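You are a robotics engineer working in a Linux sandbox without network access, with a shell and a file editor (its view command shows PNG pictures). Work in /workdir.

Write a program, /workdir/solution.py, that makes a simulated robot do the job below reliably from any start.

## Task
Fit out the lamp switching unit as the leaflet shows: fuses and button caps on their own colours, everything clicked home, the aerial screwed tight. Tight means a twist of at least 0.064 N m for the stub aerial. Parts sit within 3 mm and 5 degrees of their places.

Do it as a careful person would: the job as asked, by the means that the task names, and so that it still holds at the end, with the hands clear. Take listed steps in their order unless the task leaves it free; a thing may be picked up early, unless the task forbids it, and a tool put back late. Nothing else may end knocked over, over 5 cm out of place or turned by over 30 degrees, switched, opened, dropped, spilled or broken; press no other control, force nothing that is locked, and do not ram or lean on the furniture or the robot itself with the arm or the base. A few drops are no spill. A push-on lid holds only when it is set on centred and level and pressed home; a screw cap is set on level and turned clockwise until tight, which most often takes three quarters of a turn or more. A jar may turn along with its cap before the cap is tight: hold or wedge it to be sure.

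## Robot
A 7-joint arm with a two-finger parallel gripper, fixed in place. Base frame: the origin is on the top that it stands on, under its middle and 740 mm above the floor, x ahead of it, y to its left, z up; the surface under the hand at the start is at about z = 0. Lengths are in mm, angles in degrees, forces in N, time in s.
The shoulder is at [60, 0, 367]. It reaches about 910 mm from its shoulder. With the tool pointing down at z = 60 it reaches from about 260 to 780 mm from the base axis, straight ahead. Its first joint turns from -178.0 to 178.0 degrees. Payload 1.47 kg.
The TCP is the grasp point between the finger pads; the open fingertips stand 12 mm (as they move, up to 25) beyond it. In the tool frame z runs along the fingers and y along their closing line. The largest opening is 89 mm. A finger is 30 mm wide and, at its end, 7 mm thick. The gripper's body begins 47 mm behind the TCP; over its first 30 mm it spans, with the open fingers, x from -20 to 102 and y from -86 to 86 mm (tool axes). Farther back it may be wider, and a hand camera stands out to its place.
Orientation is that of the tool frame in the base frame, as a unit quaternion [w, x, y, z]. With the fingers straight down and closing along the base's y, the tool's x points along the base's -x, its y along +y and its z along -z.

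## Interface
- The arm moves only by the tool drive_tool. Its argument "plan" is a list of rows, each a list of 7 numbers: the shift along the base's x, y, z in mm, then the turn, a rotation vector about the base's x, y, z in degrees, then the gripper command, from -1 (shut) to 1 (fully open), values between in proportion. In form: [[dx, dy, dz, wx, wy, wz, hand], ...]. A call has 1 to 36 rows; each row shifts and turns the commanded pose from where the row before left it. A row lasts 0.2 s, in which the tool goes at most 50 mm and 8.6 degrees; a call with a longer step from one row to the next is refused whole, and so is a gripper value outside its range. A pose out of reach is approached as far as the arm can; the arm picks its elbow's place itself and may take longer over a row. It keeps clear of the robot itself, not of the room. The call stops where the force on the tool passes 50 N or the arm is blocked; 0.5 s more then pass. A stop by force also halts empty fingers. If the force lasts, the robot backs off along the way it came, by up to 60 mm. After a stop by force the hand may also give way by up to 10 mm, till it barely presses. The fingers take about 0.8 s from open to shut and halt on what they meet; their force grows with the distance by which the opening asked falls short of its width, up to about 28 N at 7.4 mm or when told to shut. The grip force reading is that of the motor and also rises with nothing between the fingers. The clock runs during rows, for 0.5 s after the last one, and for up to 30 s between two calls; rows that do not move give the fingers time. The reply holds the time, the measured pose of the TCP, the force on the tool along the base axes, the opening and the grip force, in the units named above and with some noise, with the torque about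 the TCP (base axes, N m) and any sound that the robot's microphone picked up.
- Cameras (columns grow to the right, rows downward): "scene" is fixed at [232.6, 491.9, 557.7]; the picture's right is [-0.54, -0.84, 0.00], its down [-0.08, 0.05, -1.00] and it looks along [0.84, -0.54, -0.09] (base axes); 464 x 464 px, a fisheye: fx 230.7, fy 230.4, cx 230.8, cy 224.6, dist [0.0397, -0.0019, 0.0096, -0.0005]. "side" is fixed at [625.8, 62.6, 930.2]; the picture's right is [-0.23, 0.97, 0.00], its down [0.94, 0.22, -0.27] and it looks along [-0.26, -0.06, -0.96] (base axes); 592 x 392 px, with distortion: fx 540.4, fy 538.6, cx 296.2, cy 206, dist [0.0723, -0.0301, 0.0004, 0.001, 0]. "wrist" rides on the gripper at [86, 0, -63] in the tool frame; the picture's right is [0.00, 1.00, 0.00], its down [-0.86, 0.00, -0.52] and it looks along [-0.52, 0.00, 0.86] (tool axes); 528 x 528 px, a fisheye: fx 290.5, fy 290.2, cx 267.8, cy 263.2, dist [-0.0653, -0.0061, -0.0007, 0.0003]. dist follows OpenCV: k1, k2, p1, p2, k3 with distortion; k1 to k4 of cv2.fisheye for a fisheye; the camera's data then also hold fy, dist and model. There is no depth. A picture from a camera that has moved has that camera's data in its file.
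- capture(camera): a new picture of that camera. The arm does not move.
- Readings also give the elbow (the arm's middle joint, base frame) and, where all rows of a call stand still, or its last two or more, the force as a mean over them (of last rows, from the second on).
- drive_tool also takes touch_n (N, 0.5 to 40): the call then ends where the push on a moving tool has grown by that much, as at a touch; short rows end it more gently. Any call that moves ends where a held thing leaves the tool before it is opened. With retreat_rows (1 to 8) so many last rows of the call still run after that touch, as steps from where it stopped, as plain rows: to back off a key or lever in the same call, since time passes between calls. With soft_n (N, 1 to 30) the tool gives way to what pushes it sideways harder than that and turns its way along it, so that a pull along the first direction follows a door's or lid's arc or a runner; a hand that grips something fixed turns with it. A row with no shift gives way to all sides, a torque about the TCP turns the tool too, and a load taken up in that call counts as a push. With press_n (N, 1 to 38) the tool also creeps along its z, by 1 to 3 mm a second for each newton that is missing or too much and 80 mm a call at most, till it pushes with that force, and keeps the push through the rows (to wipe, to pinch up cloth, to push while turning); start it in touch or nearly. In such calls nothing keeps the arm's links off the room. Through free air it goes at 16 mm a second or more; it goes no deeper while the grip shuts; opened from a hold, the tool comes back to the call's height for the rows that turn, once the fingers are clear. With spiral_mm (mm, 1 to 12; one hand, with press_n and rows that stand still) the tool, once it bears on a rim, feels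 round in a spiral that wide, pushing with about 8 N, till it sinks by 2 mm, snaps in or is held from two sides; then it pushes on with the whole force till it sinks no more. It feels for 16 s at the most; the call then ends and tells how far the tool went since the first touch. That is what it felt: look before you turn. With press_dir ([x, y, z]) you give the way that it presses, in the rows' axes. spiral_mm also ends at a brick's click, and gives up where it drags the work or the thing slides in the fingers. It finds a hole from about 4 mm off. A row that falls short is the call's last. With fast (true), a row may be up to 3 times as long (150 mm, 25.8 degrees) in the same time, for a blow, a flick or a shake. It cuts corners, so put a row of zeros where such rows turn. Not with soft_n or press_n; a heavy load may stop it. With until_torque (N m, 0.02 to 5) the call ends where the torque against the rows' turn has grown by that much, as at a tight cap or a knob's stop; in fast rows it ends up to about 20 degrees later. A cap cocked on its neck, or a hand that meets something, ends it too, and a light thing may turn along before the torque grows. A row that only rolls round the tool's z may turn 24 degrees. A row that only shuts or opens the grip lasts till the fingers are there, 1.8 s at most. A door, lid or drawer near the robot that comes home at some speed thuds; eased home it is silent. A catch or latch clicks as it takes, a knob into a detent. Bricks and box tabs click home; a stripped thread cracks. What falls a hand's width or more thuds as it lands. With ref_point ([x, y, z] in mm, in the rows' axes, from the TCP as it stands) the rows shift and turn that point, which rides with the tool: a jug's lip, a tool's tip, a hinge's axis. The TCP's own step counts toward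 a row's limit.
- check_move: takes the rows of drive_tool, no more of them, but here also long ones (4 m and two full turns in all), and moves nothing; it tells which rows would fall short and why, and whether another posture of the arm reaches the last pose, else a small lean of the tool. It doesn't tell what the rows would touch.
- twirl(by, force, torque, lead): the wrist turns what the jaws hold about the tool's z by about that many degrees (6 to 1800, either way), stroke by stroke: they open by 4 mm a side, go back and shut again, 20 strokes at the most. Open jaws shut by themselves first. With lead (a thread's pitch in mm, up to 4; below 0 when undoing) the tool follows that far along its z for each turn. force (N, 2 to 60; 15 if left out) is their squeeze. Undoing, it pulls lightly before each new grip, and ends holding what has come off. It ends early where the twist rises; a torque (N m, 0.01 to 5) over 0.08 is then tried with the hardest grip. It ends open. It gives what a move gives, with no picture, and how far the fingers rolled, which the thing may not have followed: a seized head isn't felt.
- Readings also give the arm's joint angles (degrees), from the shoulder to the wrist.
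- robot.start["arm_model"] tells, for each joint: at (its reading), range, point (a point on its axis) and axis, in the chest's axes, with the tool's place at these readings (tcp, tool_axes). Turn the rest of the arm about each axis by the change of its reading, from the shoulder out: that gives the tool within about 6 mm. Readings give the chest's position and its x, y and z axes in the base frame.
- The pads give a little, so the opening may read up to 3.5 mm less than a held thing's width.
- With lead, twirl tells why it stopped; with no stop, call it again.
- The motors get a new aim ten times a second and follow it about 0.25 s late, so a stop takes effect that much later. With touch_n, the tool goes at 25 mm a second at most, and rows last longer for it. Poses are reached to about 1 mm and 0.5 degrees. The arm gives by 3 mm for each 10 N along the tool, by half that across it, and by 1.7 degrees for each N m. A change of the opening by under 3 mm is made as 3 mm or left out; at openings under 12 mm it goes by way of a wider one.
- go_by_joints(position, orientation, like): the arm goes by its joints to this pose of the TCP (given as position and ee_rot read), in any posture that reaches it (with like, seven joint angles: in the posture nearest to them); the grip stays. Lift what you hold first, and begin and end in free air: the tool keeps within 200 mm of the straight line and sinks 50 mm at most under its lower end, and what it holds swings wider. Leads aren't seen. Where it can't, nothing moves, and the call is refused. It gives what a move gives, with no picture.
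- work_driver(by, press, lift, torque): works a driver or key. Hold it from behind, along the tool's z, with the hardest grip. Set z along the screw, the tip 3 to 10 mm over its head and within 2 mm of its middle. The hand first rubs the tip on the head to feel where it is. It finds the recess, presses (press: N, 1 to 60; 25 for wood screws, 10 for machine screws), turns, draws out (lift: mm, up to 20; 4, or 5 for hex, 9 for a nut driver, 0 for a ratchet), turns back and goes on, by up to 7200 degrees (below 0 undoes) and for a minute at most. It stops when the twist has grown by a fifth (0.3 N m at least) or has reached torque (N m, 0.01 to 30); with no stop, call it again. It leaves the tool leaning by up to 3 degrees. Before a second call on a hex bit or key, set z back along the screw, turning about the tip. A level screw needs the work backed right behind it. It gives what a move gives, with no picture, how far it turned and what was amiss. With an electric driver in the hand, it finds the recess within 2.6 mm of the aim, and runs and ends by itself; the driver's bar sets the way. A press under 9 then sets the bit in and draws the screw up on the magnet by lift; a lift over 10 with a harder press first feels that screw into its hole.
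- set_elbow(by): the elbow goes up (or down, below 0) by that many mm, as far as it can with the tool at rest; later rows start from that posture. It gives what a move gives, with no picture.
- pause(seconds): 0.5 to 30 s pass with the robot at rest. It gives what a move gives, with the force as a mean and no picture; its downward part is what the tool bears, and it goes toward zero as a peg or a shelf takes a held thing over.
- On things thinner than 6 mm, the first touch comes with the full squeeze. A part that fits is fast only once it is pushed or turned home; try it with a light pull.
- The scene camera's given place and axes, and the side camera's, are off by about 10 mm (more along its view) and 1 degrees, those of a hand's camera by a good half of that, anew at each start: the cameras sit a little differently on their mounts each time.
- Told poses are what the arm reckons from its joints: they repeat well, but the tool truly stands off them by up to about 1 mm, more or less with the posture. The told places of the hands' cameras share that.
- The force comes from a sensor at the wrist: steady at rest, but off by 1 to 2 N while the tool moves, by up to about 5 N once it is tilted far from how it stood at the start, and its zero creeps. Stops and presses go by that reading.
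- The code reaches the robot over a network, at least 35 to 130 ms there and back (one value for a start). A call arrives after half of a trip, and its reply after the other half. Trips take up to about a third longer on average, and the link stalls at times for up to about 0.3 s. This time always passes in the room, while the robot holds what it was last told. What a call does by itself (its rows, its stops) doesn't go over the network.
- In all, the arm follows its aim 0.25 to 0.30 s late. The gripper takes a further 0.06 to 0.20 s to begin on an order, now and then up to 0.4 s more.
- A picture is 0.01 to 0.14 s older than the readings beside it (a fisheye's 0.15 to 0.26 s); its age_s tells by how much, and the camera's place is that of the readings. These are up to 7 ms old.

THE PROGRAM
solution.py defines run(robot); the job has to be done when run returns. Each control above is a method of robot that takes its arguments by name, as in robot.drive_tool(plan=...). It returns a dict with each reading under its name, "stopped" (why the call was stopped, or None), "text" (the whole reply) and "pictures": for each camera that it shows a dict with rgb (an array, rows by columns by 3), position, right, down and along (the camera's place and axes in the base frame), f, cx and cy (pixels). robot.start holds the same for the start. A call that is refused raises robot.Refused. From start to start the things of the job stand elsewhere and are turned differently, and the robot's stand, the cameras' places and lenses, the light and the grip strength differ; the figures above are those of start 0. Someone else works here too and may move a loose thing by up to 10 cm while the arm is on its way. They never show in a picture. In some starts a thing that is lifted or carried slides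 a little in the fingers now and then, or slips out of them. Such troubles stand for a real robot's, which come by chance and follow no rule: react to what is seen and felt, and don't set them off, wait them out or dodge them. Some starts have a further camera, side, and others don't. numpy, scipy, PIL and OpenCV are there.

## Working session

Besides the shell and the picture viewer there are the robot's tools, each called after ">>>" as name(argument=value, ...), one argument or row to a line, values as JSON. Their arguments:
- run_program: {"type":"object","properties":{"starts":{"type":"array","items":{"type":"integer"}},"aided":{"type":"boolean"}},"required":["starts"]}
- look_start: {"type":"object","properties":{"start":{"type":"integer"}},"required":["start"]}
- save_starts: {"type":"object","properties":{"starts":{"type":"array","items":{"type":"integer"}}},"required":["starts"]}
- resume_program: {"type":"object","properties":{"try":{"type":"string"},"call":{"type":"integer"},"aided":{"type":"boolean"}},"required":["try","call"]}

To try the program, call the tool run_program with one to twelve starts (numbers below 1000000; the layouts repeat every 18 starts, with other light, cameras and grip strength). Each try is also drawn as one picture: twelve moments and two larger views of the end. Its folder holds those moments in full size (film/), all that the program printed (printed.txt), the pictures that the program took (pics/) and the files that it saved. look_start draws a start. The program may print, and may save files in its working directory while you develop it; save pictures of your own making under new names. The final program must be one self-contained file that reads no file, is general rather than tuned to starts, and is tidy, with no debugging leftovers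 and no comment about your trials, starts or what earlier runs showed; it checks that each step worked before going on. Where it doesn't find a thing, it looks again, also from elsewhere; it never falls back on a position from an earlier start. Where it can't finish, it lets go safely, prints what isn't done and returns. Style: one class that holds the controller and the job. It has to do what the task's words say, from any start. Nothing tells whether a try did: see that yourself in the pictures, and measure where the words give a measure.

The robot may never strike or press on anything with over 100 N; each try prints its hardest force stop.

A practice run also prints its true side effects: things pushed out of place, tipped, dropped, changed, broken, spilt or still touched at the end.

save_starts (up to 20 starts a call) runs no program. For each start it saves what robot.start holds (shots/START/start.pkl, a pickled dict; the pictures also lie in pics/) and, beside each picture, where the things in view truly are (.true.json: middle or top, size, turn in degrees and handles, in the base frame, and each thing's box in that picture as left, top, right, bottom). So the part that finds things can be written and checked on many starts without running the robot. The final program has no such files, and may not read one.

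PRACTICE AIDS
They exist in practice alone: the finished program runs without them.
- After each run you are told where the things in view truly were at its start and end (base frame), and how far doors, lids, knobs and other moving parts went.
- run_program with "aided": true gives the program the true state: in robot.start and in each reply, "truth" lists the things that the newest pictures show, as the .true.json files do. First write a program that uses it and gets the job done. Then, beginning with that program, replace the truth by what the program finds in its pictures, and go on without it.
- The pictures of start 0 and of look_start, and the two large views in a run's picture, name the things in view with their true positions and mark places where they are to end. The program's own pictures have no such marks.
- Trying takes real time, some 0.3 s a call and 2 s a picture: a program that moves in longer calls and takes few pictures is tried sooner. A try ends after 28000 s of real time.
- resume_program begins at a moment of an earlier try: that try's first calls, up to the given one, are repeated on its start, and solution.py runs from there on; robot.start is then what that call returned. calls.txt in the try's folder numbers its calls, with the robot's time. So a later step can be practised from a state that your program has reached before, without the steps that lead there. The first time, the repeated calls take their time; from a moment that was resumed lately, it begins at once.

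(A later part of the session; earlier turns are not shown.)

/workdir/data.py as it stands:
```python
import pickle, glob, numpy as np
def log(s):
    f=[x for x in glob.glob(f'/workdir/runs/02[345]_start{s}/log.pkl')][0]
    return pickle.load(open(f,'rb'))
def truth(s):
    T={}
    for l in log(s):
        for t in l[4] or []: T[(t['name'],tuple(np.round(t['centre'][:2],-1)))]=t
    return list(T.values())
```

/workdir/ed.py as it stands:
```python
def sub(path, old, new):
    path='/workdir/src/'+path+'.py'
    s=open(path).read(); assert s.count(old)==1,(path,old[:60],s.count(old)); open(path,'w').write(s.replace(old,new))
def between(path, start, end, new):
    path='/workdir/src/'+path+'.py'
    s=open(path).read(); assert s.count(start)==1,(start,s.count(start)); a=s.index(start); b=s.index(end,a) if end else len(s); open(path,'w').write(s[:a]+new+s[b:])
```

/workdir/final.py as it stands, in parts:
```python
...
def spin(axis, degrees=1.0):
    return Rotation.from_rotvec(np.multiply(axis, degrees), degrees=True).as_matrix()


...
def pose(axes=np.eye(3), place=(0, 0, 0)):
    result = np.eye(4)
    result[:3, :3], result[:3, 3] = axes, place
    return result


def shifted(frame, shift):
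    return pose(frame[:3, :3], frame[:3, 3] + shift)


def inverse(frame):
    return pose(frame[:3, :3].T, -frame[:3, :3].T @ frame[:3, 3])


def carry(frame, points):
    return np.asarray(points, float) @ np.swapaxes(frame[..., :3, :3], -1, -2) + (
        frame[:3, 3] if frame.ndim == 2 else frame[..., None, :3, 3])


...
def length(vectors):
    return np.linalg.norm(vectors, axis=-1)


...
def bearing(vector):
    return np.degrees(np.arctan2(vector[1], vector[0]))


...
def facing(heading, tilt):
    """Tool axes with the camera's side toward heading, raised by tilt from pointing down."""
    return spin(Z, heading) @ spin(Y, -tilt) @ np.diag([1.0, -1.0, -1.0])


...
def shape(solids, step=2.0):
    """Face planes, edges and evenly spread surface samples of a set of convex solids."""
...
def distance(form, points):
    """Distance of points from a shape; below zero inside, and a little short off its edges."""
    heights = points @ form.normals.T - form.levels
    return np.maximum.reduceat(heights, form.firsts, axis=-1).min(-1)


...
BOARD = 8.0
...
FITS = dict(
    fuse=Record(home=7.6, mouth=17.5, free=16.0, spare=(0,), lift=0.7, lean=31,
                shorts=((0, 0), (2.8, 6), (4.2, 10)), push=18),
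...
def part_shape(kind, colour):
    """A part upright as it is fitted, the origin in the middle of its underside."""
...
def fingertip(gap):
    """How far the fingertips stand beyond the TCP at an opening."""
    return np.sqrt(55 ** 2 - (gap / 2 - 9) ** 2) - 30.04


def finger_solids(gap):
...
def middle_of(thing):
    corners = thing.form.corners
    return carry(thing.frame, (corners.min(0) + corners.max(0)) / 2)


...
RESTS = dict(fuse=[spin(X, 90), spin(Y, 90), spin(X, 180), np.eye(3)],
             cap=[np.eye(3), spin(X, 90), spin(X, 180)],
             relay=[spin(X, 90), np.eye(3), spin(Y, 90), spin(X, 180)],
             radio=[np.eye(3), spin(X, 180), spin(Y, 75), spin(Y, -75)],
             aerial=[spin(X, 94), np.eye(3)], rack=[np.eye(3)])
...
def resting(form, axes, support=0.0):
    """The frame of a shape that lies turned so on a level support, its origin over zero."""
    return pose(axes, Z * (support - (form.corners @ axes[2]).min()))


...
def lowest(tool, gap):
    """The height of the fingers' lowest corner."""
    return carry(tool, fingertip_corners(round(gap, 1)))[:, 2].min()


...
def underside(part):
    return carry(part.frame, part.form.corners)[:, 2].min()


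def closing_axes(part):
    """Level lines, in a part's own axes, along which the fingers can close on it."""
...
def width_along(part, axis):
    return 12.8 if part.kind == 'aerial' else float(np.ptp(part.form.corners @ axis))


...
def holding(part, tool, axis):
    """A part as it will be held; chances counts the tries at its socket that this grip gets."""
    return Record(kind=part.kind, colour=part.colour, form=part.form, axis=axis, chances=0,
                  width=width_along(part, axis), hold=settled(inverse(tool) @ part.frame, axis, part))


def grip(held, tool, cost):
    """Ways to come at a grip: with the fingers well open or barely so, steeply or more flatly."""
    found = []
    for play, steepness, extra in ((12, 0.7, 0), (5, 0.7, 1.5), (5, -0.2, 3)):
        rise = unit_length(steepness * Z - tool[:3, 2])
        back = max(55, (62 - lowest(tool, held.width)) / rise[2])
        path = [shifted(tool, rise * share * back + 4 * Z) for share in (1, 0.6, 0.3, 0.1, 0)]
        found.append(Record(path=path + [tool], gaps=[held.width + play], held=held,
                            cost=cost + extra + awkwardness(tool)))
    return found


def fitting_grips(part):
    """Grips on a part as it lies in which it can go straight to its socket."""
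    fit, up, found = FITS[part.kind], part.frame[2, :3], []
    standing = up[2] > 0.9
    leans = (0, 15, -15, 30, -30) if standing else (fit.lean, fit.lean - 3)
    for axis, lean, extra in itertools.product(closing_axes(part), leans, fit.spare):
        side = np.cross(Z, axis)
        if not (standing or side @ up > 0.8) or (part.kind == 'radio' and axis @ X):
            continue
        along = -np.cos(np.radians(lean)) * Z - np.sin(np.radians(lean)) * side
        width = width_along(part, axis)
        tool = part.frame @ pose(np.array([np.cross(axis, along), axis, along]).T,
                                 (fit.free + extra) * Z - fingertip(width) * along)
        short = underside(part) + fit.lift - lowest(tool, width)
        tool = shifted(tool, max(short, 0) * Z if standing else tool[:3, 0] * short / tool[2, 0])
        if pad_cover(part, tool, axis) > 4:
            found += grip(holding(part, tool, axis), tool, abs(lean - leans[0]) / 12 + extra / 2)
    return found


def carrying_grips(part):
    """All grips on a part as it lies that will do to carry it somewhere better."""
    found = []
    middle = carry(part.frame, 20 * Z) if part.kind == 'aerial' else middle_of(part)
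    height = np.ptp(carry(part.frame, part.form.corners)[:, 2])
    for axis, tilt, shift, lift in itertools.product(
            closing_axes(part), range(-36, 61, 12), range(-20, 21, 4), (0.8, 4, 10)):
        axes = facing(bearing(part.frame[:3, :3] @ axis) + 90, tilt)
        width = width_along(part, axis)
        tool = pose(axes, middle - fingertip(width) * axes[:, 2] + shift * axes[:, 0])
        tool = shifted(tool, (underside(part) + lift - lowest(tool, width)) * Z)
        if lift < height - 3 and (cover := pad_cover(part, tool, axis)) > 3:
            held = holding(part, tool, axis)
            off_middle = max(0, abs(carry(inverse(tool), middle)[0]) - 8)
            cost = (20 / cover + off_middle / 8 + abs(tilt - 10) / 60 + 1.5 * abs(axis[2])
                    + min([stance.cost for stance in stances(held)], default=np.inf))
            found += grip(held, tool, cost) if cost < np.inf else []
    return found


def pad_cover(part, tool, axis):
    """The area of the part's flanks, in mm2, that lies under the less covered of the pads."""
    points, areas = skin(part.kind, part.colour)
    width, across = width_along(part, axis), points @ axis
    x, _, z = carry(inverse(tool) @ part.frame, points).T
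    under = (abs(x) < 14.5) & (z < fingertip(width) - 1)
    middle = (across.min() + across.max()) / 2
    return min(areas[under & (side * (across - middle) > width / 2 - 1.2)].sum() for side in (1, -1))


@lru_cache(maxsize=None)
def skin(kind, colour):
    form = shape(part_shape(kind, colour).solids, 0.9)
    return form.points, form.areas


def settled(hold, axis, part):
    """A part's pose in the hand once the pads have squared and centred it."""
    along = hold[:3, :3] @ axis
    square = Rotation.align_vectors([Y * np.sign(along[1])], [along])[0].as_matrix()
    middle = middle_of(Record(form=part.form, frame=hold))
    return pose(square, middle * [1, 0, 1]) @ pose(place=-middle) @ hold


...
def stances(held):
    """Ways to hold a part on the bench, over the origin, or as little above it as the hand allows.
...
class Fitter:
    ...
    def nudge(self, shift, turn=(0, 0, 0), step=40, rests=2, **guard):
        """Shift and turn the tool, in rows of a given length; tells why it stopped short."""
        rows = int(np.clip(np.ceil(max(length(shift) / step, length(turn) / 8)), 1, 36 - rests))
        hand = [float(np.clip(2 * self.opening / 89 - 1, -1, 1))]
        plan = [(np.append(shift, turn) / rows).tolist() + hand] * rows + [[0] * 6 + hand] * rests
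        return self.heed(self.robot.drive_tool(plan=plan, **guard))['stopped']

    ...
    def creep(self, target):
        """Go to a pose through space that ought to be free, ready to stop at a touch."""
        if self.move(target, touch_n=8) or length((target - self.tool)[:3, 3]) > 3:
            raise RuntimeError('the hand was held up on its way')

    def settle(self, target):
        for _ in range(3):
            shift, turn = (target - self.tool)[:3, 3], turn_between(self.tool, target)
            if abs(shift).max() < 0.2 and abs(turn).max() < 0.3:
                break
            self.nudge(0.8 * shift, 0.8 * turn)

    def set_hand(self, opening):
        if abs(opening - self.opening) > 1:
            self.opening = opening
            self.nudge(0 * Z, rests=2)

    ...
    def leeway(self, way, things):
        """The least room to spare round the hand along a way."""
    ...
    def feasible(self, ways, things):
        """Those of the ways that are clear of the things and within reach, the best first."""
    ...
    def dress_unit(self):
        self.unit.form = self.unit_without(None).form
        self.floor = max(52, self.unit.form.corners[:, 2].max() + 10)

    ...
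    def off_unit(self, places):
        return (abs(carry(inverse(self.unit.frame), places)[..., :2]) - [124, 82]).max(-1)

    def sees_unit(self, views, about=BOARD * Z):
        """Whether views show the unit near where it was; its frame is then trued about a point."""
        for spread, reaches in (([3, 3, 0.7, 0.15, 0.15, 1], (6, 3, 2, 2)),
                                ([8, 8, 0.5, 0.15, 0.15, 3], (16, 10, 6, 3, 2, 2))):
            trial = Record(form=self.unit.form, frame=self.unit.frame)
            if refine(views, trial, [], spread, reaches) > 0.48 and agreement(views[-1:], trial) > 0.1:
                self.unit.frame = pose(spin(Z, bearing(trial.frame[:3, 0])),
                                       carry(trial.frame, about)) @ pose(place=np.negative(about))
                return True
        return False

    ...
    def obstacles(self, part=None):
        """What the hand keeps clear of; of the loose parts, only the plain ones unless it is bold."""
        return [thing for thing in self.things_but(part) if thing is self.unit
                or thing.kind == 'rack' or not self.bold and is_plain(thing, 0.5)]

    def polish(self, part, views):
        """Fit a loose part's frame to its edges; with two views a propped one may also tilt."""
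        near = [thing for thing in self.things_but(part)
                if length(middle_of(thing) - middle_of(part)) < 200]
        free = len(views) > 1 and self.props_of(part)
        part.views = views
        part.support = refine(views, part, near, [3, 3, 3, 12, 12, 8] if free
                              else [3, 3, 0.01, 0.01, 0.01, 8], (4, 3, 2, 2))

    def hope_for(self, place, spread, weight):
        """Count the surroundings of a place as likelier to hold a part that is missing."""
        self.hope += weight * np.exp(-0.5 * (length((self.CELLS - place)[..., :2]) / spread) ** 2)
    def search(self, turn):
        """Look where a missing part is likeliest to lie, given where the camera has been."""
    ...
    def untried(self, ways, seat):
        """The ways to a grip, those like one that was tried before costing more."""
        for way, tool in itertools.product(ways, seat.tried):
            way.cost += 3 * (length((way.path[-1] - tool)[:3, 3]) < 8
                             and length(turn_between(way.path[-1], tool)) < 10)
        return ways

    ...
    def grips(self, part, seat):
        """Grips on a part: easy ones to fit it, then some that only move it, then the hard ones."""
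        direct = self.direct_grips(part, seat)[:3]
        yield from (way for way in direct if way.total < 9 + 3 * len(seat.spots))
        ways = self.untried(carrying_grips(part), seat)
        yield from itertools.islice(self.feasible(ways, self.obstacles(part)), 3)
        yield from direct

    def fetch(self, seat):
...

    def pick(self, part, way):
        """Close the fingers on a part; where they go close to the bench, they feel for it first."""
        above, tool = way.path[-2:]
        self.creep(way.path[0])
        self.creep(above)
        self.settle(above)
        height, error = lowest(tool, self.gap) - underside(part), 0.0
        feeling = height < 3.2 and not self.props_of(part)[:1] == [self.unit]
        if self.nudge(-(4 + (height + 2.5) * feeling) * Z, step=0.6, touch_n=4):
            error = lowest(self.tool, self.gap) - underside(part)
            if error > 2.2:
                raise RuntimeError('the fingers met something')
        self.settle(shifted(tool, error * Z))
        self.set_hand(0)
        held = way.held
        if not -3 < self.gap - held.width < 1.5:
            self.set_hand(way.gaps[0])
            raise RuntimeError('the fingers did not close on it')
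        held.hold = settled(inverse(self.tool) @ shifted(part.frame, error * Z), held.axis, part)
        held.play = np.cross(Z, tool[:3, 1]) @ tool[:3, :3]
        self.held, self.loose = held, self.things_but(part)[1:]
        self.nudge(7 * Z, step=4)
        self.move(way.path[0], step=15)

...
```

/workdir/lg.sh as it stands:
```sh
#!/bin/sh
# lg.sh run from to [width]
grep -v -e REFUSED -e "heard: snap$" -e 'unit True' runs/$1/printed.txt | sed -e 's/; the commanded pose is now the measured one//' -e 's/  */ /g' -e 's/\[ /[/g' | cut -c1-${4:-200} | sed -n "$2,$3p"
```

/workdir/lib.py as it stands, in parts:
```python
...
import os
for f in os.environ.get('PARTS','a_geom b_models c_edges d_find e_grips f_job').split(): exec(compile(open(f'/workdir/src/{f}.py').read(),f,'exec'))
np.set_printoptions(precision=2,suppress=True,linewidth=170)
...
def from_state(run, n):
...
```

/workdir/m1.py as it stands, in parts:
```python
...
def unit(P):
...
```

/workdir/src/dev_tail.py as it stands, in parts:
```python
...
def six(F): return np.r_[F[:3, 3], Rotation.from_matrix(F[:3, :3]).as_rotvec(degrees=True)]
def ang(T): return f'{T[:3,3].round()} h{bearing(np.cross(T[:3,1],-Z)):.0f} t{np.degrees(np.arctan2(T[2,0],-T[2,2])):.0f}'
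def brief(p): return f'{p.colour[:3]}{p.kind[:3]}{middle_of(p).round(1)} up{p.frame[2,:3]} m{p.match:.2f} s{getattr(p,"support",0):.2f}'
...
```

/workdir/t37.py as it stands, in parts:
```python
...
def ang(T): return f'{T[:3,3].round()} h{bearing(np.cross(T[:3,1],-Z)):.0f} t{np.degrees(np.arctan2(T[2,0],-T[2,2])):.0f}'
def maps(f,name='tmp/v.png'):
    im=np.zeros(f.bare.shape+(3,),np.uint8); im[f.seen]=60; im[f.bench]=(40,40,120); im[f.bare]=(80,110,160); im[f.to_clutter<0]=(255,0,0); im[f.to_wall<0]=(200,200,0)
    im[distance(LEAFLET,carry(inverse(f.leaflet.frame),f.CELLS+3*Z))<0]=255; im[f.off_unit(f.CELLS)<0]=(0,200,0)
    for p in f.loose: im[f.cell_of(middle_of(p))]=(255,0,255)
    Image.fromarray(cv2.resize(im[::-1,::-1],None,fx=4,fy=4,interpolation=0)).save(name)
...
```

```bash
cd /workdir && grep -A2 '^#65 ' runs/036_start7/printed.txt | cut -c1-600; for s in 43 17 39 3 13; do echo == $s; grep -v -e trace -e 'Not done' runs/036_start$s/printed.txt | grep -e '^[a-z]' -e 'stopped' | cut -c1-150; done; grep -c REFUSED runs/036_start*/printed.txt
```

```text
#65 t114/145 pick pic17 purfus[ 316.2 -360.1   13.7] up[ 0.1  1.  -0.1] m0.41 s0.77 CARRY tot3.6 [ 313. -360.   40.] h29 t-12 gap31 q [-50.  22.  -0. 131. -23.  31. -59.]
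      trace [0. 0.4 4.2]g30.4F[0. 0. 0.] [0. 0.5 4.1]g30.4F[0. 0. 0.] [-0.8 -0.3 3.9]g30.4F[0. 0. 1.] [0.9 -0.2 4.2]g30.4F[0. 0. 0.] [0.5 0.1 -0.8]g30.4F[0. 0. 0.] [0. 0.1 0.1]g30.4F[0. 0. 0.] [0.1 0.1 0.2]g0.0F[0. 0. 1.] [0.1 0.1 0.2]g30.7F[0. 0. 0.]
purple fuse: the fingers did not close on it
== 43
purple fuse: the place to put it down is taken
purple fuse: the fingers did not close on it
   #287 drive_tool stopped in row 2: the held thing left the tool; the commanded pose is now the measured one
yellow fuse: the fingers did not close on it
== 17
purple fuse: the fingers did not close on it
   #69 go_by_joints stopped: the held thing left the tool; the commanded pose is now the measured one
purple fuse: it slipped out of the fingers
   #92 drive_tool stopped in row 2: the held thing left the tool; the commanded pose is now the measured one
purple fuse: the fingers did not close on it
   #121 go_by_joints stopped: the held thing left the tool; the commanded pose is now the measured one
purple fuse: it slipped out of the fingers
== 39
   #47 go_by_joints heard: thud | stopped: the held thing left the tool; the commanded pose is now the measured one
purple fuse: it slipped out of the fingers
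== 3
purple fuse: the place to put it down is taken
== 13
red fuse: the arm has no clear way to it
red fuse: it is not where it was
runs/036_start13/printed.txt:0
runs/036_start17/printed.txt:0
runs/036_start3/printed.txt:0
runs/036_start39/printed.txt:0
runs/036_start43/printed.txt:0
runs/036_start7/printed.txt:1
```

```bash
cd /workdir && for s in 43 17; do echo == $s; grep -B3 "did not close" runs/036_start$s/printed.txt | sed 's/  */ /g' | cut -c1-420; grep -A3 "did not close" runs/036_start$s/printed.txt | grep FOUND | cut -c1-200; done; echo; ./lg.sh 036_start13 12 40 200 | grep -v trace
```

```text
== 43
#70 t130/170 FOUND purfus[ 369.1 -211.1 2.5] up[-0. 1. -0.] m0.36 s0.78 [('purple fuse', [371.0, -211.0, 3.0], 151.0, 90)]
#75 t140/180 pick pic17 purfus[ 370.8 -208.6 2.5] up[-0. 1. 0.] m0.40 s0.76 direct tot3.7 [ 381. -190. 26.] h-119 t59 gap31 q [ 26. 40. -26. 124. -36. 61. 152.]
 trace [-0.4 -0.1 4.2]g30.7F[-1. 0. 0.] [0.9 -0.3 4.2]g30.7F[-0. 0. 0.] [-0.4 -0.2 4.1]g30.7F[-0. 0. -0.] [-0.2 0.8 4.2]g30.7F[-1. 0. -0.] [0.1 0.3 -0.8]g30.7F[-1. 0. 1.] [0. 0.4 0.1]g30.7F[-1. 0. -0.] [-0.1 -0.4 0. ]g30.7F[-1. 1. 0.] [0.2 0.4 0. ]g30.7F[-1. 0. 0.] [0.1 0.3 0. ]g0.0F[-1. 0. 0.] [0.1 0.3 -0.1]g30.7F[-0. 0. 0.]
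purple fuse: the fingers did not close on it
--
#277 t463/555 pick pic39 yelfus[ 689.7 -329.9 2.5] up[ 0. 1. -0.] m0.43 s0.67 CARRY tot1.9 [ 688. -330. 28.] h9 t12 gap31 q [-29. 57. -0. 72. 12. 42. -47.]
 #287 drive_tool stopped in row 2: the held thing left the tool; the commanded pose is now the measured one
 trace [0.7 -0.6 3.6]g30.7F[0. 0. 0.] [-0.4 0.4 3.8]g30.7F[0. -0. 0.] [-0.4 0.4 3.7]g30.7F[0. 0. 0.] [0.7 -0.3 3.8]g30.7F[-0. 0. -0.] [0.7 -0.9 -2.4]g30.7F[-0. -0. 3.] [-0.5 0.2 -2.2]g30.7F[-0. -0. 1.] [0.4 0.3 -0.1]g30.7F[0. -0. 0.] [0.3 -0.2 0.4]g30.7F[-0. 0. 0.] [-0. -0.1 0. ]g0.0F[-0. -0. 0.] [0.1 -0.1 0. ]g30.7F[-0. 0. 0.]
yellow fuse: the fingers did not close on it
== 17
#25 t43/69 FOUND purfus[ 758.7 -438.1 2.6] up[-0. 1. -0.] m0.43 s0.85 [('purple fuse', [760.0, -439.0, 3.0], 88.0, 90)]
#29 t49/79 pick pic12 purfus[ 758.5 -438.5 2.6] up[-0. 1. -0.] m0.54 s0.79 CARRY tot4.5 [ 751. -438. 28.] h-3 t48 gap31 q [-37. 67. 1. 64. 75. 24. -98.]
 trace [0.4 -0.1 4.3]g30.8F[1. 0. -0.] [0.4 -0.1 4.3]g30.8F[1. 0. -0.] [-0.7 0.3 4.1]g30.8F[1. 0. -0.] [0.5 -0.3 3.9]g30.8F[0. 0. -0.] [0.1 -0.8 -0.1]g30.8F[1. -0. 1.] [0.2 0.9 1. ]g30.8F[1. 0. -0.] [-0.6 -0.3 0.9]g30.8F[1. 0. -0.] [0.3 0. 0.5]g30.8F[0. 0. -0.] [0.3 0. 0.5]g0.0F[1. 0. -0.] [0.3 0. 0.4]g30.8F[1. 0. -0.]
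purple fuse: the fingers did not close on it
--
#82 t130/166 pick pic20 purfus[ 575.6 -507.1 2.6] up[-0. 1. -0.] m0.31 s0.70 CARRY tot3.3 [ 577. -509. 28.] h-54 t12 gap32 q [-39. 59. -7. 70. 6. 39. 7.]
 #92 drive_tool stopped in row 2: the held thing left the tool; the commanded pose is now the measured one
 trace [0.7 0.3 4.1]g32.0F[0. -0. 0.] [0.2 -0.3 4.1]g32.0F[0. 0. 0.] [0.1 -0.4 4.1]g32.0F[0. 0. 0.] [-0.3 1. 3.7]g32.0F[0. 0. 0.] [-0.1 0.7 -0.6]g32.0F[-0. 0. 0.] [-0.1 0.8 0.2]g32.0F[0. 0. 0.] [-0.2 -0.6 0.6]g32.0F[-0. 0. 0.] [0.2 0. 0.4]g32.0F[-0. 0. 0.] [1.2 0. 3.4]g0.0F[0. 0. 1.] [1.3 -0.1 3.5]g32.0F[0. 0. 0.]
purple fuse: the fingers did not close on it

#54 t98/127 pick pic15 purfus[128.3 -311.5 2.5] up[0. 1. -0.] m0.50 s0.63 direct tot3.6 [109. -323. 25.] h30 t62 gap31 q [-136. 46. 27. 114. 18. 75. -151.]
 gap 18.9 hold-planned [-0. 0.1 0. ] [-0. 0. 0.2]
 inhand sup0.52 shift [0.4 -0.6] True mid [272.3 -420.5 34.9] moved [0. 0. -0.5] [('purple fuse', [272.0, -421.0, 34.0], -108.0, 0)]
#71 t126/162 insert purple fuse [294. -428. 50.] h-18 t-28 lean [0. 0.5] short 0 q [-54. 45. -0. 99. -18. 61. -24.]
 push 1.2:-0.5 2.5:-0.3 4.0:1.8 4.3:2.2 5.1:3.9 5.6:4.9 5.9:7.1 6.8:8.0 6.9:7.4 7.2:9.0 7.5:10.5 8.0:12.5 8.1:13.1 12.1:6.9 12.4:7.6 12.6:10.2 12.5:11.9 12.6:14.0 side [-0. -0.9] F [0.2 -0.4]
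 in: tool-mouth [0.3 -0.5 -9.3] unit z -0.1 fast True
#104 t165/215 gauge pic18 purple fuse rise 0.4 fast True ['0.87*0.85', '0.87*0.85', '0.89*0.85', '0.31*0.76', '0.31*0.38', '0.30*0.37'] [('purple fuse', [273.0, -421.0, 17.0], -108.0, 1)]
 pic19 stock: redrad[498.5 -474.6 6. ] up[-0. -0. 1.] m0.38 s0.90 | redfus[567.9 -405.3 2.5] up[0. 1. -0.] m0.50 s0.83
#109 t173/226 FOUND redfus[567.2 -405.1 1.6] up[-0.1 1. -0.1] m0.42 s0.71 propped [('red fuse', [569.0, -407.0, 6.0], -76.0, 103)]
red fuse: the arm has no clear way to it
 pic22 stock: whicap[491.1 -477.2 6.5] up[0. 0. 1.] m0.43 s0.32 | redfus[505.5 -469.6 2.5] up[0. 1. -0.] m0.32 s0.18 | redfus[569. -406. 2.6] up[0. 1. 0.] m0.23 s0.40
#117 t186/246 FOUND redfus[569.3 -407. 8.2] up[0.1 -0.9 -0.4] m0.38 s0.73 propped [('red fuse', [569.0, -407.0, 6.0], -76.0, 103)]
red fuse: it is not where it was
 pic26 stock: redrad[497.1 -476.1 6. ] up[-0. -0. 1.] m0.39 s0.74 | redfus[567.9 -406.1 2.5] up[-0. 1. -0.] m0.44 s0.79
 pic27 stock: redfus[567.8 -408.2 2.6] up[-0. 1. -0.] m0.52 s0.81 | whicap[490. -474.8 6.5] up[0. -0. 1.] m0.40 s0.40 | redfus[500.7 -475.7 2.6] up[0. 1. 0.] m0.36 s0.16
#131 t205/273 FOUND redfus[568.8 -407.4 5.7] up[-0.1 1. -0.1] m0.37 s0.68 propped [('red fuse', [569.0, -407.0, 6.0], -76.0, 103)]
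#134 t211/280 pick pic29 redfus[568.6 -407.6 6.1] up[-0.1 1. -0.1] m0.53 s0.67 CARRY tot3.6 [569. -410. 31.] h12 t1 gap24 q [-38. 53. -0. 78. 0. 49. -49.]
 gap 19.2 hold-planned [0. -0.5 -0. ] [0.2 0. 0. ]
#156 t248/319 put down redfus[130. -310. 2.6] up[0. 1. 0.] m1.00 s1.00
 pic31 stock: blurel[111. -196. 10.5] up[0. 1. 0.] m0.32 s0.89 | redfus[129.2 -310.5 2.6] up[-0. 1. -0.] m0.47 s0.73
#159 t252/325 FOUND redfus[129.2 -310.5 2.6] up[-0. 1. -0.] m0.47 s0.73 [('red fuse', [130.0, -310.0, 3.0], -60.0, 90)]
#164 t261/334 pick pic32 redfus[131.1 -310.7 2.6] up[-0. 1. -0.] m0.47 s0.60 direct tot3.6 [112. -322. 25.] h30 t62 gap31 q [-136. 46. 26. 114. 18. 75. -152.]
 gap 18.9 hold-planned [0. -0. -0.] [-0.2 -0. -0. ]
 inhand sup0.64 shift [0.3 0.8] True mid [289.8 -366. 34.8] moved [-0. -0. 0.6] [('red fuse', [289.0, -366.0, 35.0], -107.0, 1)]
#180 t288/362 insert red fuse [312. -373. 49.] h-18 t-28 lean [0. 0.5] short 0 q [-49. 40. -1. 107. -16. 58. -20.]
 push 1.4:-0.2 2.6:-0.2 4.3:1.9 4.7:2.3 5.2:3.5 5.8:4.3 6.2:6.6 6.3:7.2 7.2:7.3 7.6:8.7 8.1:10.8 8.3:11.6 9.2:13.1 9.3:13.6 12.7:7.1 13.1:9.8 13.2:10.2 13.3:12.5 13.6:15.5 side [0.4 -1.1] F [2. -0.1]
```

```bash
cd /workdir && cat > t40.py <<'E'
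from lib import *
form=part_shape('fuse','red'); part=Record(kind='fuse',colour='red',form=form,frame=resting(form,spin(X,90))); part.frame=shifted(part.frame,[450,0,0])
def draw(way,title):
    im=np.full((300,520,3),255,np.uint8); tool=way.path[-1]; k=9
    def px(P): return np.c_[260+(P[:,1]+10)*k,280-P[:,2]*k].astype(np.int32)
    for m,c in form.solids: cv2.polylines(im,[cv2.convexHull(px(carry(part.frame,c)))],True,(255,0,0),1)
    for (m,c),col in zip(finger_solids(19)[:2],((0,0,255),(0,0,0))): cv2.polylines(im,[cv2.convexHull(px(carry(tool,c)))],True,col,1)
    cv2.line(im,(0,280),(520,280),(0,150,0)); cv2.putText(im,title,(5,15),0,.5,(0,0,0))
    return im
def ang(T): return f't{np.degrees(np.arctan2(T[2,0],-T[2,2])):.0f}'
ims=[draw(w,f'direct {ang(w.path[-1])} cover{pad_cover(part,w.path[-1],w.held.axis):.0f}') for w in fitting_grips(part)[::3][:2]]
ws=[w for w in sorted(carrying_grips(part),key=lambda w:w.cost) if abs(w.held.axis[0])>.9 and w.gaps[0]>30]
seen=set()
for w in ws:
    a=ang(w.path[-1])
    if a in('t12','t48','t36','t0','t-0') and a not in seen: seen.add(a); ims.append(draw(w,f'carry {a} cost{w.cost:.1f} cover{pad_cover(part,w.path[-1],w.held.axis):.0f}'))
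ims=ims[:6]+[ims[0]*0]*(6-len(ims))
Image.fromarray(np.vstack([np.hstack(ims[i:i+2]) for i in (0,2,4)])).save('tmp/v.png')
E
python t40.py
```

```text
(no output)
```

View /workdir/tmp/v.png

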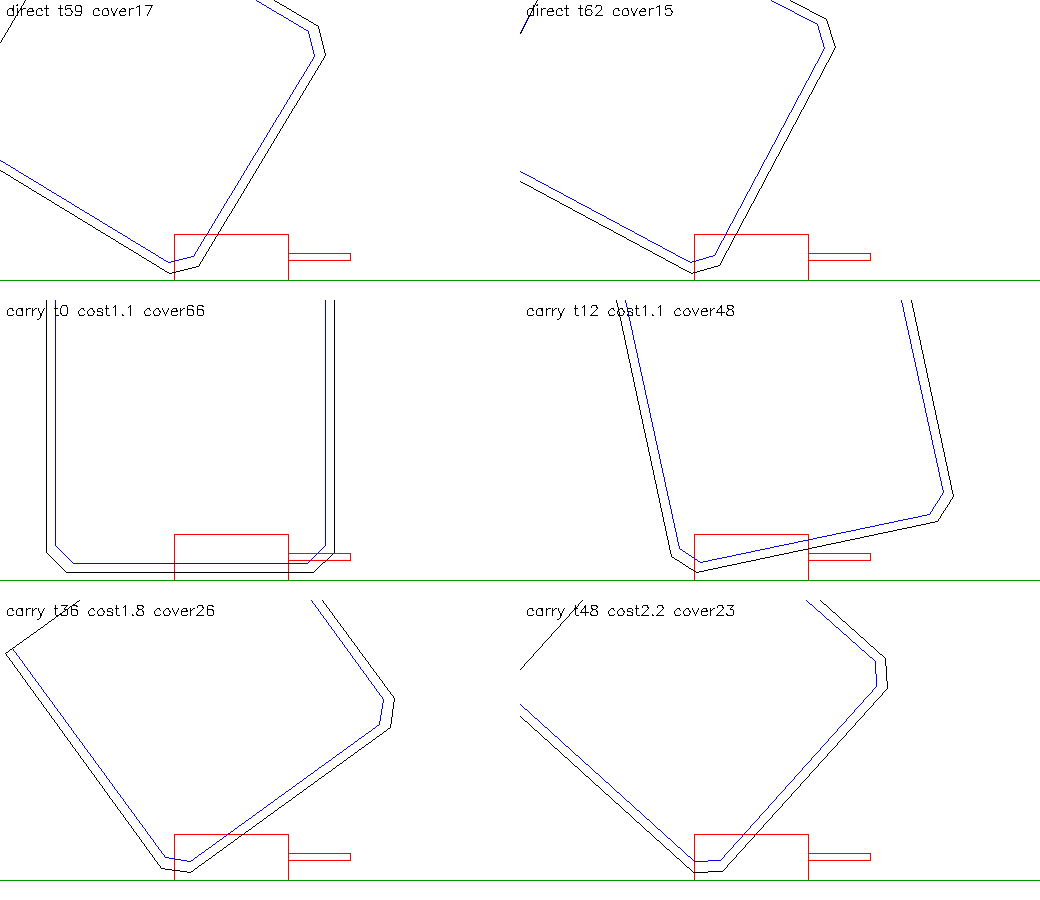

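```bash
cd /workdir && python - <<'E'
import re,glob
from collections import Counter,defaultdict
C=defaultdict(Counter)
for f in sorted(glob.glob('runs/03[256]_start*/printed.txt')):
    L=open(f).read().splitlines()
    idx=[i for i,l in enumerate(L) if ' pick pic' in l]
    for a,b in zip(idx,idx[1:]+[len(L)]):
        m=re.search(r'pick pic\d+ \w{3}(\w{3})\[.*?([\d.]+)\s*\] up.* (direct|CARRY).* t(-?\d+) gap',L[a])
        if not m: continue
        seg=L[a:b]; k=[i for i,x in enumerate(seg) if ' insert ' in x or 'put down' in x and x.startswith('#')]; seg=seg[:k[0]] if k else seg
        out='noclose' if any('did not close' in x for x in seg) else 'slip' if any('slipped out' in x for x in seg) else 'shift' if any('shifted in' in x for x in seg) else 'ok' if k else 'other'
        t=abs(int(m.group(4))); key=(m.group(1),m.group(3),(0 if t<6 else 12 if t<20 else 30 if t<42 else 55) if m.group(1)=='fus' else -1)
        C[key][out]+=1
for k in sorted(C): print(k,dict(C[k]))
E
```

```text
('aer', 'CARRY', -1) {'ok': 19, 'noclose': 1}
('aer', 'direct', -1) {'ok': 12}
('cap', 'CARRY', -1) {'ok': 50}
('cap', 'direct', -1) {'ok': 43, 'noclose': 6, 'slip': 1}
('fus', 'CARRY', 0) {'noclose': 9, 'ok': 80, 'slip': 4, 'other': 1}
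('fus', 'CARRY', 12) {'ok': 21, 'slip': 2, 'noclose': 4}
('fus', 'CARRY', 30) {'ok': 13, 'slip': 3, 'other': 1, 'noclose': 3}
('fus', 'CARRY', 55) {'ok': 5, 'slip': 3, 'noclose': 4}
('fus', 'direct', 0) {'noclose': 1, 'ok': 1}
('fus', 'direct', 12) {'noclose': 3}
('fus', 'direct', 55) {'ok': 70, 'slip': 6, 'noclose': 7, 'other': 3, 'shift': 2}
('rad', 'CARRY', -1) {'other': 4, 'ok': 22}
('rad', 'direct', -1) {'ok': 12, 'slip': 1}
('rel', 'CARRY', -1) {'ok': 16}
('rel', 'direct', -1) {'ok': 45, 'shift': 2}
```

```bash
cd /workdir && python - <<'E'
from ed import *
between('e_grips','def carrying_grips(part):','def settled(hold','''def carrying_grips(part):
    """All grips on a part as it lies that will do to carry it somewhere better."""
    found = []
    middle = carry(part.frame, 20 * Z) if part.kind == 'aerial' else middle_of(part)
    height = np.ptp(carry(part.frame, part.form.corners)[:, 2])
    for axis, tilt, shift, lift in itertools.product(
            closing_axes(part), range(-36, 61, 12), range(-21, 22, 3), (0.1, 1.5, 4, 10)):
        axes = facing(bearing(part.frame[:3, :3] @ axis) + 90, tilt)
        width = width_along(part, axis)
        tool = pose(axes, middle - fingertip(width) * axes[:, 2] + shift * axes[:, 0])
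        tool = shifted(tool, (underside(part) + lift - lowest(tool, width)) * Z)
        cover, place = pad_cover(part, tool, axis)
        if lift < height - 3 and cover > 3:
            held = holding(part, tool, axis)
            cost = (40 / cover + length((place - middle)[:2]) / 5 + abs(tilt - 5) / 60
                    + 1.5 * abs(axis[2]) + (lift < 1) * (height > 8)
                    + min([stance.cost for stance in stances(held)], default=np.inf))
            found += grip(held, tool, cost) if cost < np.inf else []
    return found


def skew_grips(part):
    """Grips for a part that is hemmed in: they count on the closing fingers to turn it."""
    middle = middle_of(part)
    for angle in (15, -15, 30, -30, 45):
        turn = pose(spin(Z, angle), middle) @ pose(place=-middle)
        for way in carrying_grips(Record(**dict(vars(part), frame=turn @ part.frame))):
            across = (carry(part.frame, part.form.corners) - middle) @ way.path[-1][:3, 1]
            way.gaps[0] += 2 * abs(across).max() - way.held.width - 2
            way.cost += abs(angle) / 15
            yield way


def pad_cover(part, tool, axis):
    """The area of a part's flanks, in mm2, under the less covered of the pads, and its middle."""
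    points, outward, areas = skin(part.kind, part.colour)
    width, across = width_along(part, axis), points @ axis
    x, _, z = carry(inverse(tool) @ part.frame, points).T
    aside, back = 15 - abs(x), fingertip(width) - 1.2 - z
    under = ((aside > 0) & (back > 0) & (aside + back > 2) & (abs(outward @ axis) > 0.7)
             & (abs(across - (across.min() + across.max()) / 2) > width / 2 - 1.2))
    cover = min(areas[under & (side * outward @ axis > 0)].sum() for side in (1, -1))
    return cover, carry(part.frame, points[under].mean(0)) if cover else None


@lru_cache(maxsize=None)
def skin(kind, colour):
    form = shape(part_shape(kind, colour).solids, 0.9)
    return form.points, form.outward, form.areas


''')
sub('e_grips','if pad_cover(part, tool, axis) > 4:','if pad_cover(part, tool, axis)[0] > 3:')
sub('e_grips','gaps=[held.width + play], held=held,','gaps=[held.width + play, held.width], held=held,')
sub('b_models','free=16.0, spare=(0,), lift=0.7,','free=15.0, spare=(0, 1), lift=0.1,')
E
sed -i 's/pad_cover(part,w.path\[-1\],w.held.axis):.0f/pad_cover(part,w.path[-1],w.held.axis)[0]:.0f/g; s/\[::3\]\[:2\]/[::6][:2]/' t40.py; time python t40.py
```

```text
real	0m1.390s
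user	0m1.366s
sys	0m0.065s
```

View /workdir/tmp/v.png

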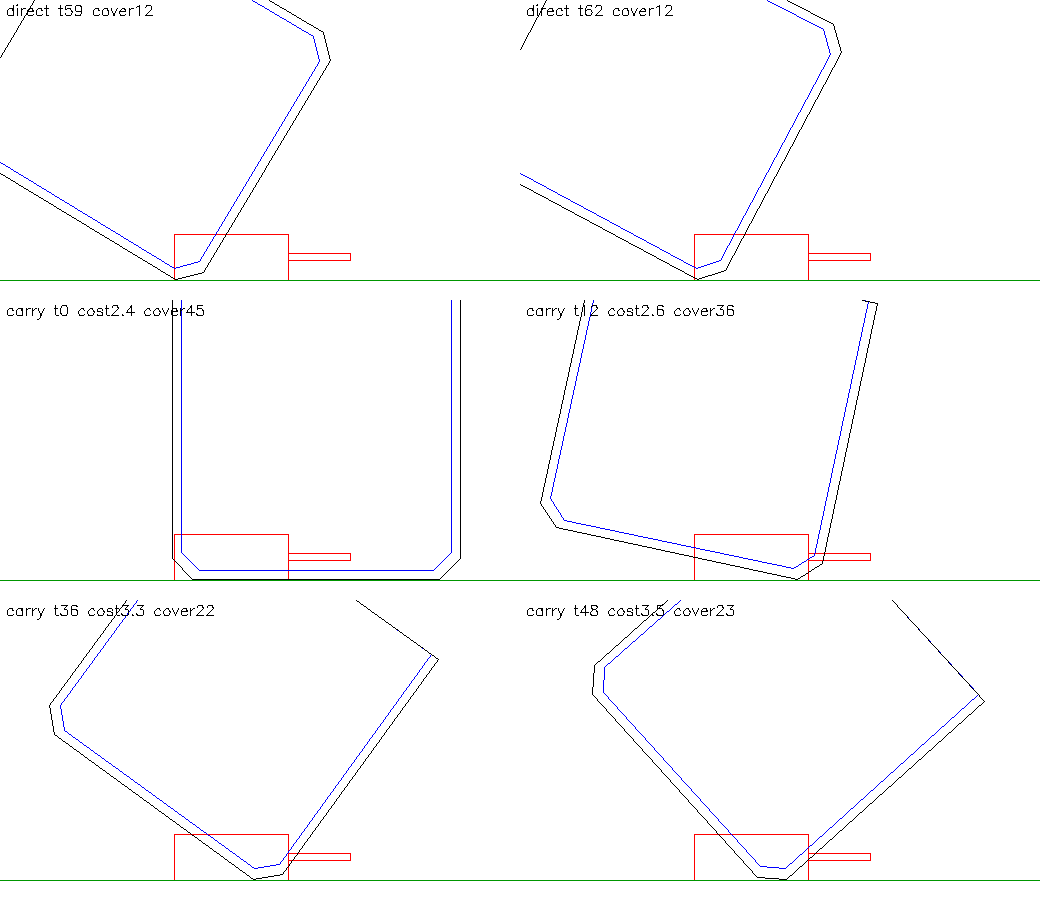

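```bash
cd /workdir && python - <<'E'
from ed import *
sub('e_grips','''    found = []
    middle = carry(part.frame, 20 * Z) if part.kind == 'aerial' else middle_of(part)
''','''    found, (points, _, areas) = [], skin(part.kind, part.colour)
    middle = carry(part.frame, np.average(points, 0, areas))
''')
sub('e_grips','''length((place - middle)[:2]) / 5 + abs(tilt - 5) / 60
                    + 1.5 * abs(axis[2]) + (lift < 1) * (height > 8)''','''length((place - middle)[:2]) / 5 + abs(shift) / 25
                    + abs(tilt - 5) / 60 + 1.5 * abs(axis[2]) + (lift < 1) * (height > 8)''')
E
python t40.py; cat > t41.py <<'E'
from lib import *
import time
f=from_state('036_start7',84); f.loose=[]; U=f.unit.frame=pose(spin(Z,44),[442,-200,0]); f.leaflet=None; f.to_clutter=f.to_wall=f.to_wall*0+1e3
kind,colour,rest=sys.argv[1],sys.argv[2],int(sys.argv[3]); form=part_shape(kind,colour)
for s in f.seats[:int(sys.argv[4])]: s.rise=0
f.dress_unit(); rnd=np.random.default_rng(1); n=0; res=[]; t0=time.time()
while n<int(sys.argv[5]):
    F=pose(spin(Z,rnd.uniform(0,360)),[rnd.uniform(-115,115),rnd.uniform(-75,75),0])@resting(form,RESTS[kind][rest],8.45)
    P=carry(F,form.points)
    if distance(f.unit.form,P).min()<0 or (abs(P[:,:2])>[119,77]).any(): continue
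    n+=1; part=Record(kind=kind,colour=colour,form=form,frame=U@F)
    def ok(ways):
        for w in sorted(ways,key=lambda w:w.cost):
            if f.leeway(w,[f.unit])>=0: return w.cost
    a=ok(carrying_grips(part)); b=a or ok(skew_grips(part))
    res.append((a,b))
    if not a: print(middle_of(Record(form=form,frame=F))[:2].round(),b and round(b,1),round(time.time()-t0),flush=True)
print('plain',sum(a is not None for a,b in res),'skew',sum(b is not None for a,b in res),'of',n,round(time.time()-t0))
E
timeout 550 python t41.py fuse red 0 1 24
```

```text
[  9. -16.] 7.1 12
[73. 42.] 6.4 24
[13. 62.] None 42
[ -9. -60.] 6.4 49
[ 65. -21.] 8.6 62
[-55.  43.] None 83
[-57.   3.] 5.4 93
plain 17 skew 22 of 24 99
```

```bash
cd /workdir && python - <<'E'
from ed import *
sub('e_grips',"range(-21, 22, 3), (0.1, 1.5, 4, 10)):","range(-21, 22, 3), (1.1, 4, 10)):")
sub('e_grips',"(40 / cover + length((place - middle)[:2]) / 5 + abs(shift) / 25\n                    + abs(tilt - 5) / 60 + 1.5 * abs(axis[2]) + (lift < 1) * (height > 8)",
 "(30 / cover + length((place - middle)[:2]) / 5 + abs(shift) / 25\n                    + abs(tilt - 5) / 60 + 1.5 * abs(axis[2])")
sub('e_grips',"if lift < height - 3 and cover > 3:","if lift < height - 3 and cover > 2:")
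sub('f_job','''        ways = self.untried(carrying_grips(part), seat)
        yield from itertools.islice(self.feasible(ways, self.obstacles(part)), 3)
        yield from direct
''','''        for kind_of_grips, more in ((carrying_grips, direct), (skew_grips, [])):
            ways = self.untried(list(kind_of_grips(part)), seat)
            yield from itertools.islice(self.feasible(ways, self.obstacles(part)), 3)
            yield from more
''')
between('f_job','    def pick(self, part, way):','        self.set_hand(0)','''    def pick(self, part, way):
        """Close the fingers on a part; where they go close to its support, they feel for it first."""
        above, tool = way.path[-2:]
        self.creep(way.path[0])
        self.creep(above)
        self.settle(above)
        height, error = lowest(tool, way.held.width) - underside(part), 0.0
        feeling = height < 3.2 and underside(part) < self.level_at(middle_of(part)) + 0.1
        if self.nudge(-(4 + (height + 4.5) * feeling) * Z, step=0.6, touch_n=4):
            error = lowest(self.tool, self.gap) - underside(part)
            if error > 2.2:
                raise RuntimeError('the fingers met something')
        self.settle(shifted(tool, (error - height * (height < 1.3)) * Z))
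''')
sub('f_job','''                              else [3, 3, 0.01, 0.01, 0.01, 8], (4, 3, 2, 2))
''','''                              else [3, 3, 0.01, 0.01, 0.01, 8], (4, 3, 2, 2))
        hover = underside(part) - self.level_at(middle_of(part))
        part.frame = shifted(part.frame, -hover * (hover < 1.8) * Z)
''')
sub('f_job','''    def sees_unit(self, views''','''    def level_at(self, place):
        """The height of the surface at a place: the unit's board or the bench top."""
        return self.unit.frame[2, 3] + BOARD if self.off_unit(place) < -4 else 0.0

    def sees_unit(self, views''')
E
sed -i 's/8.45)/8.0)/; s/if distance(f.unit.form,P).min()<0/if distance(f.unit.form,P+.45*Z).min()<0/' t41.py; timeout 550 python t41.py fuse red 0 1 24
```

```text
[13. 62.] None 16
[ -9. -60.] 5.5 20
[-57.   3.] 4.9 31
plain 21 skew 23 of 24 35
```

```bash
cd /workdir && (python t31.py 0 1 2 3 4 5 6 7 8 > tmp/a.txt 2>&1 & python t31.py 9 10 11 12 13 14 15 16 17 > tmp/b.txt 2>&1; wait; cat tmp/a.txt tmp/b.txt | sed 's/  */ /g' | cut -c1-260 | head -24)
```

```text
0 cpu54 slow0.7 sim403 hops97 J2min-22 zmax403 room14 pfus:4 rfus*C:2 rfus:4 yfus*C:2 yfus:4 bcap:2 wcap:3 ocap:2 brel:2 brel:4 brel*C:3 brel:3 rrad*C:0 rrad:3 baer:2
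1 cpu70 slow0.9 sim457 hops114 J2min-7 zmax468 room9 pfus*C:3 pfus:5 rfus*C:5 rfus:4 yfus*C:6 yfus:4 bcap:1 wcap:1 ocap:1 brel*C:3 brel:3 brel*C:1 brel:1 brel*C:1 brel:3 rrad:7 baer:3
2 cpu51 slow1.4 sim422 hops109 J2min-18 zmax294 room8 pfus*C:2 pfus:5 rfus*C:2 rfus:5 yfus*C:4 yfus:5 bcap:3 wcap:3 ocap:2 brel:4 brel:6 SHORT[ 83. 47. -45. 162. -52. 20. 174.][ 0. 0. 49.] brel*C:1 brel:3 rrad:3 baer:3
3 cpu72 slow0.7 sim425 hops111 J2min-20 zmax446 room8 pfus*C:19[-17. 71. -25. 63. -40. 23. 90.][ 706. -506. 3.] pfus:5 rfus:5 yfus*C:2 yfus:5 bcap:2 wcap:1 ocap:2 brel:5 brel*C:2 brel:3 brel:6 rrad:5 baer*C:1 baer:3
4 cpu74 slow2.3 sim601 hops120 J2min-17 zmax442 room8 pfus:5 rfus:5 yfus*C:2 yfus:4 bcap:2 wcap:6 ocap:3 brel*C:6 noroute[ -4. 7. 25. 158. -159. 9. -20.]->[-30. 50. 0. 99. -77. 70. 147.] noroute[ -4. 7. 25. 158. -159. 9. -20.]->[ -75. 58. -0. 84. 64. 80. -142.
5 cpu58 slow1.4 sim401 hops98 J2min-30 zmax346 room21 pfus:5 rfus*C:10[-70. 67. -0. 52. -14. 61. 92.][ 247. -684. 6.] rfus:5 yfus*C:2 yfus:4 bcap:2 wcap:1 ocap:3 brel:4 brel*C:3 brel:4 brel*C:1 brel:1 rrad:3 baer:3
6 cpu50 slow0.7 sim436 hops117 J2min-21 zmax430 room3 pfus*C:3 pfus:4 rfus*C:7 rfus:4 yfus*C:2 yfus:4 bcap:1 wcap:1 ocap:1 brel:4 brel:3 brel:3 rrad:3 baer*C:1 baer:2
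7 cpu68 slow1.5 sim502 hops144 J2min-21 zmax462 room9 pfus*C:5 pfus:4 rfus*C:8 rfus:4 yfus*C:4 yfus:4 bcap:1 wcap:3 ocap:2 brel:3 brel*C:2 brel:3 brel:3 rrad:4 baer*C:2 baer:3
8 cpu49 slow1.4 sim450 hops121 J2min-23 zmax436 room3 pfus:4 rfus*C:2 rfus:5 yfus*C:5 yfus:5 bcap:2 wcap:2 ocap:2 brel*C:1 brel:1 brel:4 brel*C:3 brel:3 rrad:4 baer*C:3 baer:4
9 cpu68 slow2.0 sim443 hops122 J2min-21 zmax409 room11 pfus*C:2 pfus:5 rfus*C:12[-39. 63. 0. 66. 49. 38. -90.][ 711. -407. 8.] rfus:5 yfus*C:3 yfus:5 bcap:2 wcap:1 ocap:2 brel:4 brel:4 brel:3 rrad:7 baer*C:5 baer:3
10 cpu52 slow1.0 sim427 hops108 J2min-12 zmax446 room9 pfus*C:2 pfus:5 rfus*C:3 rfus:5 yfus*C:4 yfus:5 bcap:2 wcap:3 ocap:2 brel:5 brel:4 brel*C:3 brel:3 rrad:3 baer:3
11 cpu69 slow0.5 sim443 hops106 J2min-17 zmax423 room24 pfus*C:2 pfus:3 rfus*C:3 rfus:3 yfus:5 bcap:1 wcap:1 ocap:2 brel*C:0 brel:2 brel*C:1 brel:2 brel*C:2 brel:2 rrad:3 baer*C:1 baer:2
12 cpu44 slow0.6 sim394 hops98 J2min-26 zmax304 room17 pfus*C:2 pfus:4 rfus:5 yfus*C:2 yfus:4 bcap:1 wcap:5 ocap:1 brel*C:1 brel:3 brel:6 brel:5 rrad:2 baer:3
13 cpu51 slow0.9 sim403 hops103 J2min-15 zmax396 room7 pfus*C:2 pfus:4 rfus:3 yfus*C:18[-66. 62. 25. 94. -10. -16. -23.][ 634. -525. 3.] yfus:4 bcap:3 wcap:1 ocap:2 brel:5 brel:4 brel:4 rrad:3 baer*C:2 baer:3
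14 cpu50 slow0.7 sim413 hops106 J2min-15 zmax435 room3 pfus:6 rfus*C:12[ -56. 30. 25. 144. -3. 69. -167.][153. -0. 3.] rfus:4 yfus*C:4 yfus:6 bcap:1 wcap:1 ocap:3 brel*C:1 brel:3 brel:3 brel:3 rrad:6 baer:4
15 cpu59 slow1.4 sim415 hops116 J2min-17 zmax382 room26 pfus:3 rfus*C:2 rfus:4 yfus*C:17[-48. 60. 0. 92. -31. -21. 19.][ 646. -513. 3.] yfus:4 bcap:2 wcap:4 ocap:3 brel:6 brel*C:1 brel:2 brel:4 rrad:3 baer:3
16 cpu70 slow0.5 sim442 hops112 J2min-30 zmax449 room13 pfus*C:2 pfus:5 rfus*C:3 rfus:4 yfus:4 bcap:2 wcap:1 ocap:3 brel:4 brel*C:2 brel:3 brel*C:1 brel:1 rrad:7 baer*C:1 baer:3
17 cpu44 slow2.1 sim417 hops106 J2min-13 zmax462 room22 pfus*C:6 pfus:4 rfus*C:3 rfus:4 yfus:3 bcap:2 wcap:1 ocap:1 brel:3 brel:3 brel:3 rrad:3 baer*C:1 baer:3
```

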